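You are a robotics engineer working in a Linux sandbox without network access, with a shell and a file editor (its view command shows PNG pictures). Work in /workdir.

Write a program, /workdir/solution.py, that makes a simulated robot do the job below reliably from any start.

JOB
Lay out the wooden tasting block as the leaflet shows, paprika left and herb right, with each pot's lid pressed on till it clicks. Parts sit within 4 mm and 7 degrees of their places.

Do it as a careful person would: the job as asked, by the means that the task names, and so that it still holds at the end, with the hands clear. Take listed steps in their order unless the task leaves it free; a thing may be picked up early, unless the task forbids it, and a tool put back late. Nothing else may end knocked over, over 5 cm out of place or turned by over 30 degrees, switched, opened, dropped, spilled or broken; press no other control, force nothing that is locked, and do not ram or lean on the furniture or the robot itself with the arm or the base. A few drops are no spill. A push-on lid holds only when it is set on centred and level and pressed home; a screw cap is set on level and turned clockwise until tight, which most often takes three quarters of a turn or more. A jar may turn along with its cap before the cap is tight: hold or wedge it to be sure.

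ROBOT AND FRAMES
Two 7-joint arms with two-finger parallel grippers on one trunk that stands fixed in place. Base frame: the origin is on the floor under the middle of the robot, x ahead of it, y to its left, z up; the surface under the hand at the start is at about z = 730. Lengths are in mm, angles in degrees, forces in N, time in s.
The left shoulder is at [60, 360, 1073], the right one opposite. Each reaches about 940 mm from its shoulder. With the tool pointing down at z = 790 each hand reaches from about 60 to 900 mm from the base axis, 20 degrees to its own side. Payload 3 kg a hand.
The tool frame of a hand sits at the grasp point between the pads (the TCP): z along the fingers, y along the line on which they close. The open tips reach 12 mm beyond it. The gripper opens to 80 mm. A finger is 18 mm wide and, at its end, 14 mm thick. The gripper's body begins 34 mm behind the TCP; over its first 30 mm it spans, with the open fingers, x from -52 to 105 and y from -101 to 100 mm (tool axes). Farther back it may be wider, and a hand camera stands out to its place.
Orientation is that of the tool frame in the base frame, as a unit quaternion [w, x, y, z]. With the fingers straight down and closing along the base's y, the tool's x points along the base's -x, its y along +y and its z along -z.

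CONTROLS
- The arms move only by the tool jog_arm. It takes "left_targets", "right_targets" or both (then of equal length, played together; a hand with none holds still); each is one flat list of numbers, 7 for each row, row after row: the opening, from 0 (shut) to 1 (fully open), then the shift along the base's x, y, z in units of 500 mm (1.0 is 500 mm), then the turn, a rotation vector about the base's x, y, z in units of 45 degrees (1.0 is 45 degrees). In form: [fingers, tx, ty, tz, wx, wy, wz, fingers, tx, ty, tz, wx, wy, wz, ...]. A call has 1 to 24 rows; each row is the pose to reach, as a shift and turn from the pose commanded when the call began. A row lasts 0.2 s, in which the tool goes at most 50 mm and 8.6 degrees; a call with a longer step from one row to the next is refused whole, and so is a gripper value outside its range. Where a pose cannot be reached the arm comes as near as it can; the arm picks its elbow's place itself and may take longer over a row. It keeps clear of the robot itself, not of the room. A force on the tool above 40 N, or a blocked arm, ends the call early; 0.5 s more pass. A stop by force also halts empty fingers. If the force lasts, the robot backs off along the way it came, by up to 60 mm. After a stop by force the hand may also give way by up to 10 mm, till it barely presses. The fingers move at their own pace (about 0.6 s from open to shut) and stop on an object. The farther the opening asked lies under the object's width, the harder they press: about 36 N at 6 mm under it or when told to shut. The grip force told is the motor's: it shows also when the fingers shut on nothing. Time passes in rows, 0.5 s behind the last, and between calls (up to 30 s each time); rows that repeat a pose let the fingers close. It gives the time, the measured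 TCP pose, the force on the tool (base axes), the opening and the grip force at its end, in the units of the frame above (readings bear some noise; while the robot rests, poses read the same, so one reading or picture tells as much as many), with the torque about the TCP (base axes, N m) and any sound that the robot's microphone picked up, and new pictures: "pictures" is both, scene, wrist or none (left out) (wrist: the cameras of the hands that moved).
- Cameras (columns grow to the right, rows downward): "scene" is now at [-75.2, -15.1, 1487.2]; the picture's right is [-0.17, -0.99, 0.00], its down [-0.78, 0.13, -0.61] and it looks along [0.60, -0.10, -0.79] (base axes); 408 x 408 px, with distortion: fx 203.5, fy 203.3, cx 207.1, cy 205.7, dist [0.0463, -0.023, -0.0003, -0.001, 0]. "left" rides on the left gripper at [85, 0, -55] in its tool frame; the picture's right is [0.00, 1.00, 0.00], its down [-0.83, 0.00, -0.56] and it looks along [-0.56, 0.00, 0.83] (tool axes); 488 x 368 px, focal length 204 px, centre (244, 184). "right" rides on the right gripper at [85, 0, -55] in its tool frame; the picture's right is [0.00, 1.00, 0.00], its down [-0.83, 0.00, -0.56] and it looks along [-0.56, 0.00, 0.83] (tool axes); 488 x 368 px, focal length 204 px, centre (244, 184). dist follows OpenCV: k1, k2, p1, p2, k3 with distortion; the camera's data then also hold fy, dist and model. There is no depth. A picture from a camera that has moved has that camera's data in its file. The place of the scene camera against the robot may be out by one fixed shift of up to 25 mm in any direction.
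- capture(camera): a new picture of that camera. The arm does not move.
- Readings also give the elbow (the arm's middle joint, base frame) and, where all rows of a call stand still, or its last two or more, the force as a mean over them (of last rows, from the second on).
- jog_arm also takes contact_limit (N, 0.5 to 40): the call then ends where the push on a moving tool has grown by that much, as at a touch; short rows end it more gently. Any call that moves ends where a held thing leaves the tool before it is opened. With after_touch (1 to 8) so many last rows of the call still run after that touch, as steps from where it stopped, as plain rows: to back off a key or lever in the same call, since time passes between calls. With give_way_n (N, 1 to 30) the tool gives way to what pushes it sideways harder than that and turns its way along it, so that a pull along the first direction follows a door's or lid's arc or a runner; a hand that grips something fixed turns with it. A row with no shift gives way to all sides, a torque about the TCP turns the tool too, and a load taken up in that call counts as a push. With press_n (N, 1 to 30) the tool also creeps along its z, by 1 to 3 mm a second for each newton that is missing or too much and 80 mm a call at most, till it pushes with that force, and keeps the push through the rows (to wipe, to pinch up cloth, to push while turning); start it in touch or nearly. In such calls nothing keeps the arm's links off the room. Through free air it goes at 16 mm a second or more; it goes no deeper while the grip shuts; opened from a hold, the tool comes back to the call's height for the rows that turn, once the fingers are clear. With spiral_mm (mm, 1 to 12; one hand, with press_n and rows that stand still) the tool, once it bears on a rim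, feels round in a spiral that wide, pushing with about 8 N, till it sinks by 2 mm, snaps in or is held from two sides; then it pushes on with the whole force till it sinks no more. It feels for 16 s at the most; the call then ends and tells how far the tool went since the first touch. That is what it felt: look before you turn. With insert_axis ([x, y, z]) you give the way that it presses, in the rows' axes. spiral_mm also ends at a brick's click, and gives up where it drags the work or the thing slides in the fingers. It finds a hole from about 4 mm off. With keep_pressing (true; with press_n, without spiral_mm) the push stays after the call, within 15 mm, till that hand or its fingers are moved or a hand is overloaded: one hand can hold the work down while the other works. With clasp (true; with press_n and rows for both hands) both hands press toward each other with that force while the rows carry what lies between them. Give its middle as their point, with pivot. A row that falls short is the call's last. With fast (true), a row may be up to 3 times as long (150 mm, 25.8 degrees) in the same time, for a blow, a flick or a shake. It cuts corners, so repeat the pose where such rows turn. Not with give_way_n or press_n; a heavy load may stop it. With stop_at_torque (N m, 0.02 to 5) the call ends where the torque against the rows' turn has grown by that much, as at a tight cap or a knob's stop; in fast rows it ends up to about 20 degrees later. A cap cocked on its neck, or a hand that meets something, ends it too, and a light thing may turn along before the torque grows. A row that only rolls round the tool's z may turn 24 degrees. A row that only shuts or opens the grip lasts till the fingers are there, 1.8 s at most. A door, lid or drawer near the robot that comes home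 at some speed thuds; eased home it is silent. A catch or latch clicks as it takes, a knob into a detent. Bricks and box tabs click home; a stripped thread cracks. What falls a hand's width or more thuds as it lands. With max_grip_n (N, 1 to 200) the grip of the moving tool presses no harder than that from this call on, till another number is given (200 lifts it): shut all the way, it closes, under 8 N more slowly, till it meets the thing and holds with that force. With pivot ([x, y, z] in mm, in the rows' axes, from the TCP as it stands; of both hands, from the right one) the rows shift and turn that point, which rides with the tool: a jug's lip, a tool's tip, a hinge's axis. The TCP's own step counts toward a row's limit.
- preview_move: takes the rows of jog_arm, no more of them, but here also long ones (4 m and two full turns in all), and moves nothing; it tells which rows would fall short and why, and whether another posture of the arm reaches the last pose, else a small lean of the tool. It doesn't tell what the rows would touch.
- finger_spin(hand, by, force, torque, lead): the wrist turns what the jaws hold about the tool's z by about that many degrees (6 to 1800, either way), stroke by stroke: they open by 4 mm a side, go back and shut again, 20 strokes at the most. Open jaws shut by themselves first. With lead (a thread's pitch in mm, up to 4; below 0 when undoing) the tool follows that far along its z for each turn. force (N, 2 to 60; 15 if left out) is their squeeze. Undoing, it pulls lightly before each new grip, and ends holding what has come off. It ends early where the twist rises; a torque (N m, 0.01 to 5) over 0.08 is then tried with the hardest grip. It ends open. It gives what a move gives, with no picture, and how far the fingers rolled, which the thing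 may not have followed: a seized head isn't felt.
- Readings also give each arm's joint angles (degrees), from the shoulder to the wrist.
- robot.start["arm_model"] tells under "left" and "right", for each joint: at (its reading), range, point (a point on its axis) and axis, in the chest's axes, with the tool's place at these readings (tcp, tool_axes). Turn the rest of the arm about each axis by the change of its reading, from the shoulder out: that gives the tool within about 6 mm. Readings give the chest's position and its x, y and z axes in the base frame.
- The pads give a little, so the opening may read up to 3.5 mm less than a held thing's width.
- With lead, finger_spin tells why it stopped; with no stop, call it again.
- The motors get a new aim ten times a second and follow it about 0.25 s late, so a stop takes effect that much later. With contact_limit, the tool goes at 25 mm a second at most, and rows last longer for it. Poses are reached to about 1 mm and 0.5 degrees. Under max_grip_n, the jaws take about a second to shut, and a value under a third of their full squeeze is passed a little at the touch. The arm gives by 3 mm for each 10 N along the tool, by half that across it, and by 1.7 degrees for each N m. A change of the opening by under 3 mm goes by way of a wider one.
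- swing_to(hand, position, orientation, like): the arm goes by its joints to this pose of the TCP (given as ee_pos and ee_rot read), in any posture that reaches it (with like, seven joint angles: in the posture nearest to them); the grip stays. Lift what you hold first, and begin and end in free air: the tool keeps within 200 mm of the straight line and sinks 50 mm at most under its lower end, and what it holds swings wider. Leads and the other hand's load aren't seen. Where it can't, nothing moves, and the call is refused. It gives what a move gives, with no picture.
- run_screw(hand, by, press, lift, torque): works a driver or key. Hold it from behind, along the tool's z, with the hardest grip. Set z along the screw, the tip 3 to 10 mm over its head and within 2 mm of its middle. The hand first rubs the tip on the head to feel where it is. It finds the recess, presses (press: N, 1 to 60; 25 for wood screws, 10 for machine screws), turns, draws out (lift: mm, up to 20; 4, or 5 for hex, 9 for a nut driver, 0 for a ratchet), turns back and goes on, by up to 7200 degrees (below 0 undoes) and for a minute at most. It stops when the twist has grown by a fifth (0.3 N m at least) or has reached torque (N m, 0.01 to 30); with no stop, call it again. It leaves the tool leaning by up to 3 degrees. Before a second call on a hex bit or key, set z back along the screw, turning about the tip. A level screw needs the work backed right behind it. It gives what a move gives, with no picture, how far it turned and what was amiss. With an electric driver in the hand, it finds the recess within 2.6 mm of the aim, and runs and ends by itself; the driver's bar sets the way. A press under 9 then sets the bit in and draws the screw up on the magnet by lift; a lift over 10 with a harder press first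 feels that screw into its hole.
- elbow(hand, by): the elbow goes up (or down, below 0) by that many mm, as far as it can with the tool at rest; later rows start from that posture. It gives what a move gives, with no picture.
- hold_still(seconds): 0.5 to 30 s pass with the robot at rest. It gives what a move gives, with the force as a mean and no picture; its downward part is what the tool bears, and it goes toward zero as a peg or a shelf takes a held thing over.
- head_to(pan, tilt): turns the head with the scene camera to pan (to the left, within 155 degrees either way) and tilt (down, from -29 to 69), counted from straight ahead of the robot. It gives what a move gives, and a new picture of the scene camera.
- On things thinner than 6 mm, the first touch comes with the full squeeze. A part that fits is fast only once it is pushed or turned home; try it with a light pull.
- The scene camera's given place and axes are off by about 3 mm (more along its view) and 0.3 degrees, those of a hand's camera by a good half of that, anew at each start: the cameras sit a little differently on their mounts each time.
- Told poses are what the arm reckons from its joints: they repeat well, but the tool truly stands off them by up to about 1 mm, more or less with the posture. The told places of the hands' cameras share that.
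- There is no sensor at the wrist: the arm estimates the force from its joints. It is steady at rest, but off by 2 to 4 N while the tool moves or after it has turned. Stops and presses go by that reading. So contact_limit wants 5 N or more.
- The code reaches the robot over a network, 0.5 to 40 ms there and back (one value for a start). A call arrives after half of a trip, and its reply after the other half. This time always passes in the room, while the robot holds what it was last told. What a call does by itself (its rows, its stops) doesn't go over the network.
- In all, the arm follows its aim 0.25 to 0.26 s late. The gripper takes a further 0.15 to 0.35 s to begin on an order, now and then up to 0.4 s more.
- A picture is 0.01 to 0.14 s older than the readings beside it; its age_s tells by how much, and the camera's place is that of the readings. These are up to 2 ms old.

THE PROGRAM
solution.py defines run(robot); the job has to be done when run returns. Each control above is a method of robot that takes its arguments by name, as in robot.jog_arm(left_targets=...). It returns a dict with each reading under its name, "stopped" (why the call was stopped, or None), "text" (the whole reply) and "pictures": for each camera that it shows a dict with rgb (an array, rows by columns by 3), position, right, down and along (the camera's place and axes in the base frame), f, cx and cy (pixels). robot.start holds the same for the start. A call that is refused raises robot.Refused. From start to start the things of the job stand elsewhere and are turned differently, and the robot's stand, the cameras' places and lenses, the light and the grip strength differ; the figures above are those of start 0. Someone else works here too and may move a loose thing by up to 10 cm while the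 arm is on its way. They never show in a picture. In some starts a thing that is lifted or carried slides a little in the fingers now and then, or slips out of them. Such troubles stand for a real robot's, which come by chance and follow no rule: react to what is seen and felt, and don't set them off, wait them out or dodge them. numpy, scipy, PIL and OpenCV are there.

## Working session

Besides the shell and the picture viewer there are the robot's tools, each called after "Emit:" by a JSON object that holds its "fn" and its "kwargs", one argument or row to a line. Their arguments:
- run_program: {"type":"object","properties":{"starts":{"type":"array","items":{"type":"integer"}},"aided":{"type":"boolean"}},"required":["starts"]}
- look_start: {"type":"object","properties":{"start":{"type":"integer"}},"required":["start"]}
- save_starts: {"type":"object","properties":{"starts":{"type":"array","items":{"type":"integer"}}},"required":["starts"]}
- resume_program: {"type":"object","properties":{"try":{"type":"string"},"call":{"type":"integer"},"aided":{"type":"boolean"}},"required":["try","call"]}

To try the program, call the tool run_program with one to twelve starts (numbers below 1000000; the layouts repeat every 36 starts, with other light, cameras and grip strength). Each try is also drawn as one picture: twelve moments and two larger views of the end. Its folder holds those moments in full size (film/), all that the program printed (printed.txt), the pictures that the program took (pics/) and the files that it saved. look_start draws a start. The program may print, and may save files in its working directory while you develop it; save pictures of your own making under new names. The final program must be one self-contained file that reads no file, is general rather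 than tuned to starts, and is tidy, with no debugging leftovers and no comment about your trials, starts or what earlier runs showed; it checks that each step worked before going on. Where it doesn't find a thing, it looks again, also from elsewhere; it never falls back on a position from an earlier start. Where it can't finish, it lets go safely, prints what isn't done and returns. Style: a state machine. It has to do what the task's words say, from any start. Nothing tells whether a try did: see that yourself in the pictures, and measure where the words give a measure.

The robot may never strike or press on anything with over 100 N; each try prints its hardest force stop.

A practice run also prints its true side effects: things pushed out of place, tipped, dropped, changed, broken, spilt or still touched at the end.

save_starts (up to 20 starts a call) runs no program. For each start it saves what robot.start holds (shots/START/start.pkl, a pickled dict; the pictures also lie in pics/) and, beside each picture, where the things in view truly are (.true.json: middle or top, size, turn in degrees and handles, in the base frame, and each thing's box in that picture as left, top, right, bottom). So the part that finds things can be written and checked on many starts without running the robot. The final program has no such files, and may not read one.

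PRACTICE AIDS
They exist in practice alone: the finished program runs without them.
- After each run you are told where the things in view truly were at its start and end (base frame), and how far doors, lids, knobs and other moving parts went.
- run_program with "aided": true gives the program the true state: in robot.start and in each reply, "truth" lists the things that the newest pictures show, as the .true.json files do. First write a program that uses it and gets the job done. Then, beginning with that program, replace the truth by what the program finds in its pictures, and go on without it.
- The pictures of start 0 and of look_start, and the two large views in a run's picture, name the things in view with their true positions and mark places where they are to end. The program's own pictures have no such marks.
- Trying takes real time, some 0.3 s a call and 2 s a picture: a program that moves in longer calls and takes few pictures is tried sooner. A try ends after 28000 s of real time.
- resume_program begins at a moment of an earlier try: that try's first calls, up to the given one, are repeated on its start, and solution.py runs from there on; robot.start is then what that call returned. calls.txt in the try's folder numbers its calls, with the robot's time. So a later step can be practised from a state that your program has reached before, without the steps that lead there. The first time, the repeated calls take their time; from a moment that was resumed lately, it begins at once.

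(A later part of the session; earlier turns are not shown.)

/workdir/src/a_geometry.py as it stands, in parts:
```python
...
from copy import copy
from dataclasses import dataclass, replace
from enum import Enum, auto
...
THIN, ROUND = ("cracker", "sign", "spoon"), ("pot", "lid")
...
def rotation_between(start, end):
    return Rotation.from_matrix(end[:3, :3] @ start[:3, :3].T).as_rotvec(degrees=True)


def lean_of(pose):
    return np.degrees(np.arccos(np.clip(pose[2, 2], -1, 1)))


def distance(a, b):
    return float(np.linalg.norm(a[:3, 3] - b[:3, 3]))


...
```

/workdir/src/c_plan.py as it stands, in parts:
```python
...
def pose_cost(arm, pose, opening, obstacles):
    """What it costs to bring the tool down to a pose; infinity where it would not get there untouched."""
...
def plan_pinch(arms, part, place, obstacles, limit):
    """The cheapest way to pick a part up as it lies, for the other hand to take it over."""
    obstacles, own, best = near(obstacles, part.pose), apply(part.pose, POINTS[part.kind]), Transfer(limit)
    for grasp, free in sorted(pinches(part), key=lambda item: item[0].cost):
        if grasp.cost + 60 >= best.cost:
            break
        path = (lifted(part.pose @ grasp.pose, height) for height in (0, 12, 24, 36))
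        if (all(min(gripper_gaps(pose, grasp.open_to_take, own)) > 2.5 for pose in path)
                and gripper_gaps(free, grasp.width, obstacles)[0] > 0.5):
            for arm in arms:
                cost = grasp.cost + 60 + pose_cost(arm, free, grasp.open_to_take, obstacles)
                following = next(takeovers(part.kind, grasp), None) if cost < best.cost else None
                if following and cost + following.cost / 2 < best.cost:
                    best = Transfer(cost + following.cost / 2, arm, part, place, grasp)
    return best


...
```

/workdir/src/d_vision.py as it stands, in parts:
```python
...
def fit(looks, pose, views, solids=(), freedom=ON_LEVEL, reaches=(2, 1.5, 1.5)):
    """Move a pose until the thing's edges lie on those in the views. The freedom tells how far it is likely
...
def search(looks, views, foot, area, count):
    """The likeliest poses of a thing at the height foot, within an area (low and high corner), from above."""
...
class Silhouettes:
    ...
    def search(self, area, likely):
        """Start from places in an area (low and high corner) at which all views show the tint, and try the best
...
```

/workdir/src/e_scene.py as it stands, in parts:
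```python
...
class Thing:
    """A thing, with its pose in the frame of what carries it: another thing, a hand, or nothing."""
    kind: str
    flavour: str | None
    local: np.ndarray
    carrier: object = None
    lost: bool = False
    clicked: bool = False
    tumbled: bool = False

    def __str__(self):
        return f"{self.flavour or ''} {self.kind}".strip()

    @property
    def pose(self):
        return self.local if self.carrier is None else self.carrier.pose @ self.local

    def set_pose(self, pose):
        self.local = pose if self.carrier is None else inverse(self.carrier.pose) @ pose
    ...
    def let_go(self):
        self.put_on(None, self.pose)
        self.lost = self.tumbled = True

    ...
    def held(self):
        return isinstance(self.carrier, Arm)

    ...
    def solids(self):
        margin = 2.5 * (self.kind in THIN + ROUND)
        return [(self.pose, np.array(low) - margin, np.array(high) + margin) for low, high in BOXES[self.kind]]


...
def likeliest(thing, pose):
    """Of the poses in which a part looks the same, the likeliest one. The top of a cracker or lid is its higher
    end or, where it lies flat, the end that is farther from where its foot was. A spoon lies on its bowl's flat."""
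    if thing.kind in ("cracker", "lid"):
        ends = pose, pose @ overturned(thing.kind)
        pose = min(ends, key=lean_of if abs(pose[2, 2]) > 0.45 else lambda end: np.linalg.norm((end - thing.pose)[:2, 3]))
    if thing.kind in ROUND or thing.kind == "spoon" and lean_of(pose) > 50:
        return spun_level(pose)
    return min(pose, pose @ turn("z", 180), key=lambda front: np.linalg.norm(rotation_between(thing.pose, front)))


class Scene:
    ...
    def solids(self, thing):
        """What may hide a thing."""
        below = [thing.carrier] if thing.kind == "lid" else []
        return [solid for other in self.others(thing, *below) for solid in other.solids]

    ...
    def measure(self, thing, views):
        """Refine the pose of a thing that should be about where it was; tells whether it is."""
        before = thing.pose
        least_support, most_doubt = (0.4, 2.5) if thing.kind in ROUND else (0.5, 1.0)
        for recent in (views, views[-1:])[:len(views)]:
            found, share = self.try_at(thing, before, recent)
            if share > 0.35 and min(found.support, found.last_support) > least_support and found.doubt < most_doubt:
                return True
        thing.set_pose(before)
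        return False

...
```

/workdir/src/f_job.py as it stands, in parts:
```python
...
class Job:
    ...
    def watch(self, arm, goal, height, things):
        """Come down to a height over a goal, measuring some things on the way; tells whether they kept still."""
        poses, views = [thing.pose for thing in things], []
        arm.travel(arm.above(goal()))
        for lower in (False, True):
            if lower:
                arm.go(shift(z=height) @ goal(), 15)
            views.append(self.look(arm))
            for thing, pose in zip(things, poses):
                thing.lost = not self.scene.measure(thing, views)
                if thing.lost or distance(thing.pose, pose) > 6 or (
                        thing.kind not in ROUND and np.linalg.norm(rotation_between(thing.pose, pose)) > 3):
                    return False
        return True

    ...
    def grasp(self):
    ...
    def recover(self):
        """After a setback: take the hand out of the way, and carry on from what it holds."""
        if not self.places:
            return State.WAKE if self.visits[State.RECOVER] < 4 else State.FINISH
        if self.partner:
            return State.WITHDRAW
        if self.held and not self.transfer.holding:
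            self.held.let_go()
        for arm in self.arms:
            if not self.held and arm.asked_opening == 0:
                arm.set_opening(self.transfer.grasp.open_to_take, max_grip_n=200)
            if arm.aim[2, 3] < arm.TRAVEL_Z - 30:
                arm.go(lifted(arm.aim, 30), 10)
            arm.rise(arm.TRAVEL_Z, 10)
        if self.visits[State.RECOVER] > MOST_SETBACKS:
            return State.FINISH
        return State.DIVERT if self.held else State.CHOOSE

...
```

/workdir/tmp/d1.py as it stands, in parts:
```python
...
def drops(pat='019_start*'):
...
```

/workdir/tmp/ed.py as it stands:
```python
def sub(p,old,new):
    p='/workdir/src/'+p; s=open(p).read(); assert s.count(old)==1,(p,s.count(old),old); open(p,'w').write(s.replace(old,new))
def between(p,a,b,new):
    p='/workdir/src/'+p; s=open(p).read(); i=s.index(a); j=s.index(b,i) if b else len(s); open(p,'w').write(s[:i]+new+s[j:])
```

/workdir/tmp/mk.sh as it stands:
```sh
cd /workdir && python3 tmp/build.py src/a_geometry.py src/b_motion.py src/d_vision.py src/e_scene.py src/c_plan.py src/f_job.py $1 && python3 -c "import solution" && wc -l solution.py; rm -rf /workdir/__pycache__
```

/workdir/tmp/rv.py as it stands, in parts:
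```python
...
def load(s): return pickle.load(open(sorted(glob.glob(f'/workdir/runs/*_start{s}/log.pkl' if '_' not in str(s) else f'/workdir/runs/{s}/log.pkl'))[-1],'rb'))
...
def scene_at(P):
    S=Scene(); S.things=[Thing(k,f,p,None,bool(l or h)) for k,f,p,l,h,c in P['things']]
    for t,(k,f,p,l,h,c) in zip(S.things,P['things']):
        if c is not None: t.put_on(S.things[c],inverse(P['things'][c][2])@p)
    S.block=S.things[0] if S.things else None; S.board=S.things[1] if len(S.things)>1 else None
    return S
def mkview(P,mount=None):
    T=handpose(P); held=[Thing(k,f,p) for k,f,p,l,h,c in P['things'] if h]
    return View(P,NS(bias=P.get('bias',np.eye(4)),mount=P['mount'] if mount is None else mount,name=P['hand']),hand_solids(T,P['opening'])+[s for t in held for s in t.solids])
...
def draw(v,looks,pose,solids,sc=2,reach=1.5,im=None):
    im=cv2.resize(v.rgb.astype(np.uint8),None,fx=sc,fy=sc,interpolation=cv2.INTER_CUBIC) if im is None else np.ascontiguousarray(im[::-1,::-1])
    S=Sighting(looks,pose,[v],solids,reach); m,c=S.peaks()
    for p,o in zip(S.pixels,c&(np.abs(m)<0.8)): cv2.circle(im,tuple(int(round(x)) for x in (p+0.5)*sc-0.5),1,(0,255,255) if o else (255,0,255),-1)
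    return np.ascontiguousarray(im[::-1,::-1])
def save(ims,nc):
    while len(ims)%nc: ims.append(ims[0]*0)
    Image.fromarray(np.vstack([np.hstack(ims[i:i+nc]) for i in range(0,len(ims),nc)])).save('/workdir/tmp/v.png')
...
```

View /workdir/tmp/v.png

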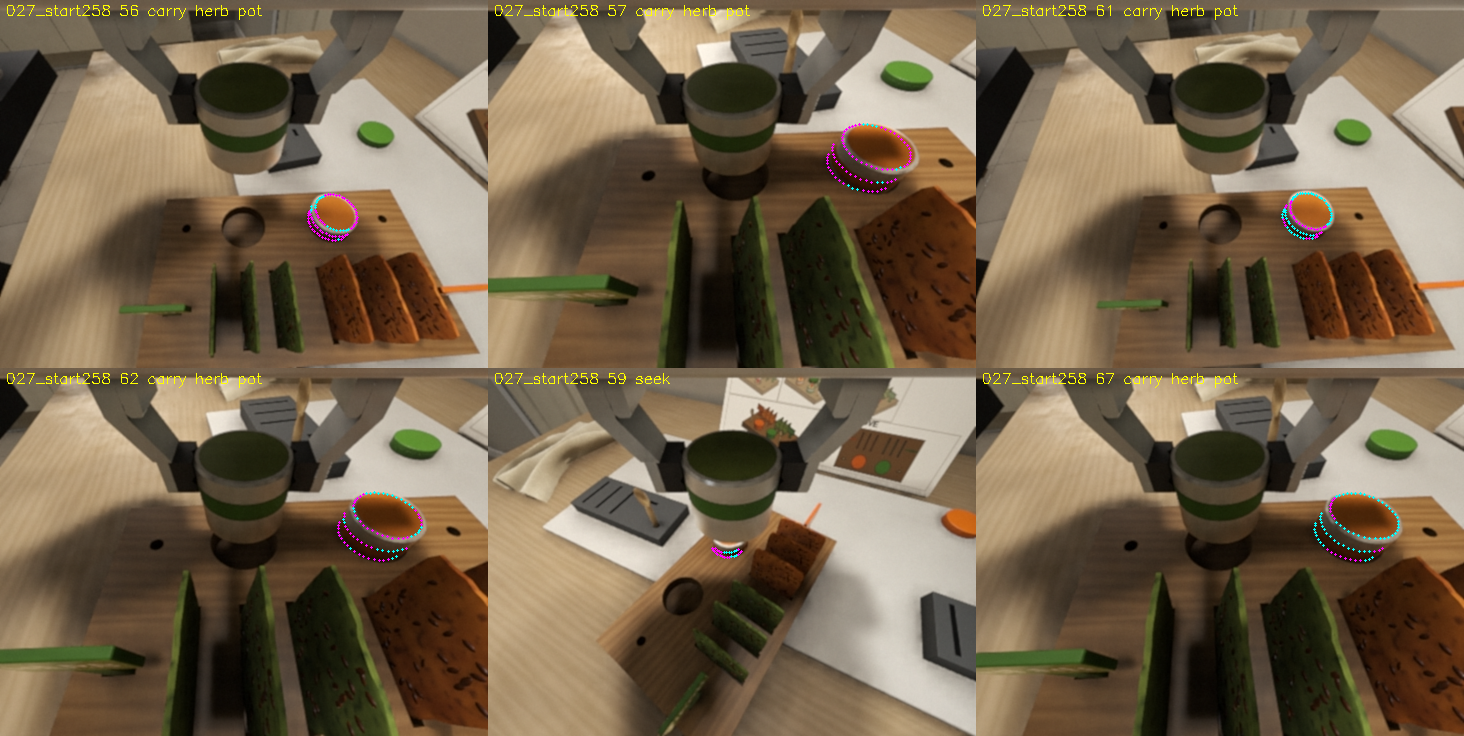

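```bash
cd /workdir; python3 - <<'E'
import glob,re,numpy as np
from collections import defaultdict
D=defaultdict(list)
for f in sorted(glob.glob('runs/0[12]*/notes.txt')):
    st=''
    for l in open(f):
        m=re.match(r'\s*[\d.]+ #\d+ ([A-Z_]+)',l)
        if m: st=m.group(1)
        m=re.search(r'fit (?:\w+ )?(block|holder|pot|lid) (\d) n(\d+) s([\d.]+) l([\d.]+) d([\d.inf]+) a([\d.]+) move (\S+) (\S+) (\S+)',l)
        if m and st in('APPROACH','CARRY','RELEASE','INSPECT') and int(f[5:8])>=16:
            D[m.group(1),st,int(m.group(2))].append((float(m.group(5)),float(m.group(4)),float(m.group(7)),np.hypot(float(m.group(8)),float(m.group(9))),f[5:-10],int(m.group(3))))
for k,v in sorted(D.items()):
    v.sort(); a=np.array([x[0] for x in v])
    print(k,len(v),'pct1,5,50',np.percentile(a,[1,5,50]).round(2))
    print('    ',' '.join('%.2f/%.2f/a%.1f/m%.0f(%s)'%(x[0],x[1],x[2],x[3],x[4].replace('_start','.')) for x in v if x[0]<(0.56 if k[0] in('block','holder') else 0.5) and (x[0]>0.15 or k[0] in ('block','holder')))[:900])
E
```

```text
('block', 'CARRY', 1) 930 pct1,5,50 [0.46 0.7  0.93]
     0.42/0.42/a0.3/m0(016.222) 0.42/0.42/a0.4/m1(016.228) 0.43/0.43/a0.3/m0(016.222) 0.43/0.43/a0.3/m0(016.222) 0.43/0.43/a0.4/m1(016.225) 0.44/0.44/a0.4/m1(016.228) 0.44/0.44/a0.4/m2(016.225) 0.45/0.45/a1.0/m1(027.258) 0.46/0.46/a0.5/m1(016.225) 0.46/0.46/a1.0/m0(027.258) 0.46/0.46/a1.0/m1(027.258) 0.46/0.46/a1.0/m1(020.244) 0.48/0.48/a0.3/m1(016.222) 0.49/0.49/a0.5/m4(016.224) 0.49/0.49/a1.0/m1(027.258) 0.50/0.50/a0.5/m3(016.224) 0.50/0.50/a0.5/m3(016.224) 0.50/0.50/a1.0/m1(027.260) 0.51/0.51/a0.3/m0(016.222) 0.51/0.51/a1.0/m1(027.258) 0.51/0.51/a1.0/m1(027.258) 0.54/0.54/a0.5/m3(016.225)
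('block', 'CARRY', 2) 896 pct1,5,50 [0.43 0.59 0.93]
     0.12/0.60/a0.5/m0(016.218) 0.24/0.50/a1.0/m0(027.260) 0.29/0.63/a0.9/m0(027.258) 0.35/0.81/a1.0/m0(020.241) 0.39/0.64/a0.6/m0(016.218) 0.42/0.58/a1.0/m0(020.244) 0.42/0.64/a1.0/m0(027.258) 0.42/0.66/a0.5/m0(016.222) 0.42/0.72/a0.7/m0(016.218) 0.43/0.55/a0.6/m0(016.225) 0.43/0.56/a0.6/m0(016.225) 0.43/0.57/a0.6/m0(016.225) 0.43/0.65/a0.5/m0(016.222) 0.43/0.75/a1.0/m0(020.237) 0.44/0.54/a0.5/m1(016.228) 0.45/0.55/a0.6/m0(016.225) 0.45/0.64/a0.6/m0(016.218) 0.45/0.65/a0.5/m0(016.222) 0.45/0.67/a0.5/m0(016.222) 0.46/0.67/a1.0/m0(027.258) 0.46/0.69/a1.0/m0(027.258) 0.46/0.69/a1.0/m0(027.258) 0.47/0.75/a1.0/m0(025.4) 0.48/0.61/a0.6/m0(016.224) 0.48/0.68/a0.5/m0(016.222) 0.49/0.58/a1.0/m0(027.258) 0.49/0.68/a1.0/m0(027.258) 0.50/0.57/a0.6/m1(016.228) 0.50/0.58/a1.0/m1(026.263) 0.50/0.61/a0.6/m0(016.224) 0.50/0.61/a0.6/m0(016.224) 0.50/0.70/a1.0/m0(023.250) 0.52/0.59/a0.6/m0(016.228) 0.52/0.67/a
('block', 'INSPECT', 3) 61 pct1,5,50 [0.69 0.74 0.92]
     
('block', 'RELEASE', 1) 828 pct1,5,50 [0.59 0.69 0.94]
     0.49/0.49/a0.5/m0(016.228) 0.53/0.53/a1.0/m1(027.260) 0.54/0.54/a1.0/m1(027.258)
('holder', 'APPROACH', 1) 680 pct1,5,50 [0.69 0.78 0.97]
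     
('holder', 'APPROACH', 2) 680 pct1,5,50 [0.63 0.75 0.93]
     0.54/0.58/a0.7/m1(019.3)
('holder', 'CARRY', 1) 8 pct1,5,50 [0.85 0.85 0.97]
     
('holder', 'CARRY', 2) 8 pct1,5,50 [0.87 0.88 0.92]
     
('holder', 'RELEASE', 1) 4 pct1,5,50 [0.92 0.92 0.94]
     
('lid', 'APPROACH', 1) 166 pct1,5,50 [0.   0.24 0.97]
     0.19/0.19/a0.0/m3(022.4) 0.21/0.21/a0.0/m6(022.7) 0.22/0.22/a0.0/m7(022.4) 0.24/0.24/a0.0/m4(022.4) 0.24/0.24/a0.0/m5(022.4) 0.24/0.24/a0.0/m6(022.4) 0.26/0.26/a0.0/m5(022.4) 0.26/0.26/a0.0/m5(022.4) 0.26/0.26/a0.0/m7(022.4) 0.26/0.26/a0.0/m8(022.4) 0.29/0.29/a0.0/m1(022.4)
('lid', 'APPROACH', 2) 140 pct1,5,50 [0.   0.67 0.95]
     
('lid', 'INSPECT', 1) 3 pct1,5,50 [0.54 0.54 0.57]
     
('lid', 'INSPECT', 3) 18 pct1,5,50 [0.27 0.37 0.62]
     0.24/0.55/a0.6/m1(016.221) 0.39/0.57/a0.6/m1(016.220)
('lid', 'RELEASE', 1) 35 pct1,5,50 [0.49 0.51 0.83]
     0.49/0.49/a0.5/m3(016.226)
('pot', 'APPROACH', 1) 164 pct1,5,50 [0.06 0.49 0.92]
     0.49/0.49/a0.5/m0(016.227)
('pot', 'APPROACH', 2) 154 pct1,5,50 [0.01 0.51 0.95]
     
('pot', 'CARRY', 1) 38 pct1,5,50 [0.6  0.62 0.78]
     
('pot', 'CARRY', 2) 25 pct1,5,50 [0.26 0.34 0.63]
     0.23/0.59/a0.6/m2(016.225) 0.34/0.63/a0.6/m1(016.218) 0.36/0.72/a0.7/m2(016.218) 0.39/0.68/a0.7/m1(016.218) 0.41/0.74/a0.7/m1(016.226) 0.42/0.72/a0.7/m0(016.218) 0.43/0.75/a0.8/m0(016.220) 0.45/0.70/a0.7/m1(016.218)
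('pot', 'INSPECT', 1) 2 pct1,5,50 [0.   0.02 0.18]
     0.35/0.35/a0.0/m7(023.250)
('pot', 'INSPECT', 3) 8 pct1,5,50 [0.01 0.07 0.78]
     0.20/0.20/a0.0/m1(023.250)
('pot', 'RELEASE', 1) 121 pct1,5,50 [0.66 0.73 0.93]
     
```

```bash
cd /workdir; cat > tmp/b1.py <<'E'
from rv import *
ims=[]
for run,i in (('027_start258',57),('027_start258',62),('027_start260',57),('020_start244',57)):
    L=load(run)
    if not L[i]['tag'].startswith('carry') : i=[j for j,P in enumerate(L) if P['tag']=='carry herb pot'][1]
    P=L[i]; v=mkview(P); S=scene_at(P); b=S.block; f=fit(b.looks,b.pose,[v],S.solids(b)); print(run,i,f.support,f.count)
    v.rgb=(v.rgb*1.0); im=draw(v,b.looks,f.pose,S.solids(b),1.5); ims.append(im)
save(ims,2)
E
cd tmp; python3 b1.py
```

```text
027_start258 57 0.4875 39
027_start258 62 0.4625 37
027_start260 57 0.496 62
020_start244 57 0.46153846153846156 36
```

View /workdir/tmp/v.png

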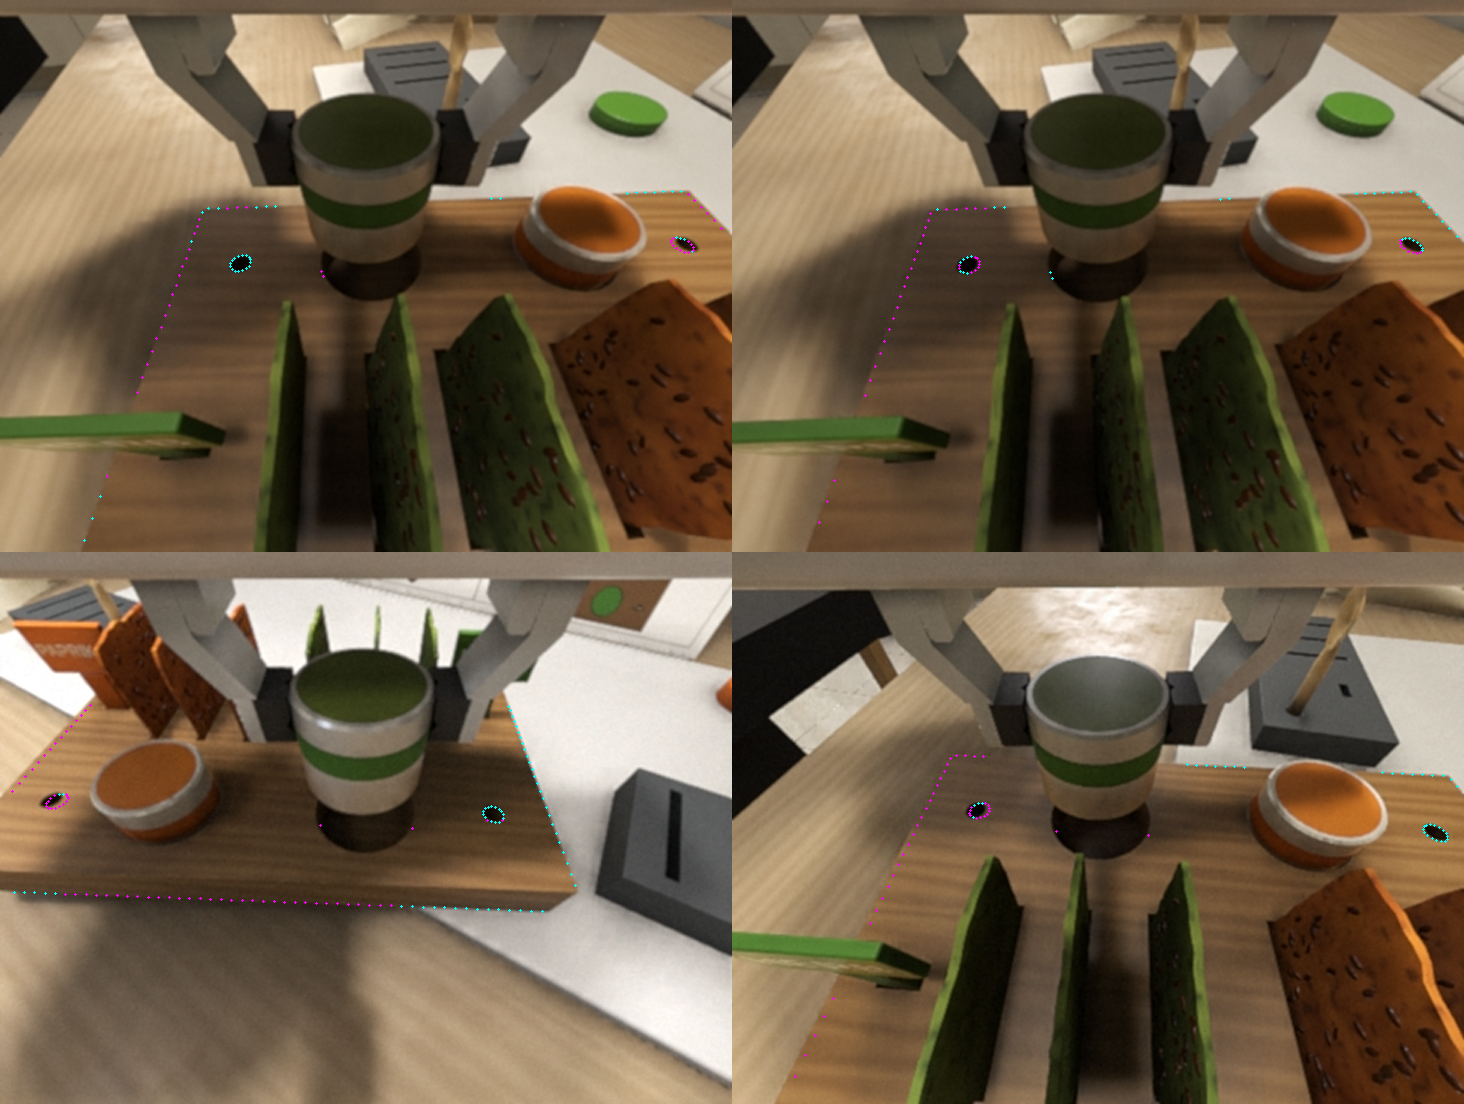

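```bash
cd /workdir/tmp; python3 - <<'E'
from ed import *
sub('e_scene.py','''        least_support, most_doubt = (0.4, 2.5) if thing.kind in ROUND else (0.5, 1.0)
''','''        least, least_last, most_doubt = (0.4, 0.4, 2.5) if thing.kind in ROUND else (0.45, 0.2, 1.0)
''')
sub('e_scene.py','''min(found.support, found.last_support) > least_support and''','''found.support > least and found.last_support > least_last and''')
E
python3 - <<'E'
import sys; sys.path[:0]=['/workdir/tmp']
from d1 import *
for _,i,name,t in drops('019_start8'): print(i,name,t['centre'],t['tilt'])
E
grep -n "def drops" -A16 d1.py
```

```text
11 paprika cracker [595.0, -181.0, 798.0] 2
21 paprika cracker [546.0, -40.0, 765.0] 90
28 herb cracker [654.0, -180.0, 767.0] 91
35 herb cracker [569.0, -142.0, 768.0] 90
42 herb cracker [660.0, -179.0, 765.0] 90
49 paprika sign [615.0, -42.0, 757.0] 118
59 spoon [574.0, -49.0, 771.0] 90
66 spoon [496.0, -330.0, 734.0] 92
2:def drops(pat='019_start*'):
3-    out=[]
4-    for d in sorted(glob.glob('/workdir/runs/'+pat)):
5-        run=d.split('/')[-1]; L=load(run); idx=[i for i,P in enumerate(L) if P['tag'].startswith('dropped')]
6-        for i in idx[::3]:
7-            P=L[i]; name=P['tag'][8:]; known=[p@shift(z=33) for k,f,p,l,h,c in P['things'] if not l and f'{f or ""} {k}'.strip()==name]
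8-            T={tuple(t['centre']):t for Q in L[i:i+3] for t in Q['truth'] if t['name'].endswith(name)}
9-            prev=[o[3]['centre'] for o in out if o[0]==run and o[3]]
10-            c=[t for t in T.values() if all(np.linalg.norm(k[:3,3]-t['centre'])>11 for k in known) and all(np.linalg.norm(np.array(p)-t['centre'])>6 for p in prev)]
11-            out.append((run,i,name,min(c,key=lambda t:np.linalg.norm(np.array(t['centre'][:2])-L[i+1]['ee'][:2])) if c else None))
12-    return out
13-if __name__=='__main__':
14-    ims=[]
15-    for run,i,name,t in drops():
16-        L=load(run); print(run,i,name,t and (t['centre'],t['yaw'],t['tilt'],t.get('foot_top_z')))
17-        if not t: continue
18-        c=np.array(t['centre']); V=[mkview(P) for P in L[i:i+3]]; v=min(V,key=lambda v:np.linalg.norm(v.project(c)-[244,130])); p=v.project(c)
```

```bash
cd /workdir/tmp; python3 - <<'E'
from ed import *
sub('a_geometry.py','from dataclasses import dataclass, replace','from dataclasses import dataclass, field, replace')
sub('e_scene.py','''    """A thing, with its pose in the frame of what carries it: another thing, a hand, or nothing."""''','''    """A thing, with its pose in the frame of what carries it: another thing, a hand, or nothing.
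    Misses are the tool's poses at which taking it failed."""''')
sub('e_scene.py','''    tumbled: bool = False
''','''    tumbled: bool = False
    misses: list = field(default_factory=list)
''')
sub('c_plan.py','''            for arm in arms:
                cost = grasp.cost + 60 + pose_cost(arm, free, grasp.open_to_take, obstacles)
''','''            missed = sum(distance(free, miss) < 25 and angle_between(free, miss) < 10 for miss in part.misses)
            for arm in arms:
                cost = grasp.cost + 60 + 30 * missed + pose_cost(arm, free, grasp.open_to_take, obstacles)
''')
sub('a_geometry.py','''def lean_of(pose):''','''def angle_between(start, end):
    return float(np.linalg.norm(rotation_between(start, end)))


def lean_of(pose):''')
sub('e_scene.py','key=lambda front: np.linalg.norm(rotation_between(thing.pose, front)))','key=lambda front: angle_between(thing.pose, front))')
sub('f_job.py','''                if thing.lost or distance(thing.pose, pose) > 6 or (
                        thing.kind not in ROUND and np.linalg.norm(rotation_between(thing.pose, pose)) > 3):
''','''                turned = thing.kind not in ROUND and angle_between(thing.pose, pose) > 3
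                if thing.lost or turned or distance(thing.pose, pose) > 6:
''')
sub('f_job.py','''        if self.held and not self.transfer.holding:
            self.held.let_go()
''','''        if self.held and not self.transfer.holding:
            self.held.let_go()
        elif self.transfer and not self.held:
            self.transfer.part.misses.append(self.transfer.take)
''')
E
cd ..; sh tmp/mk.sh tmp/dev.py
```

```text
1965 solution.py
```

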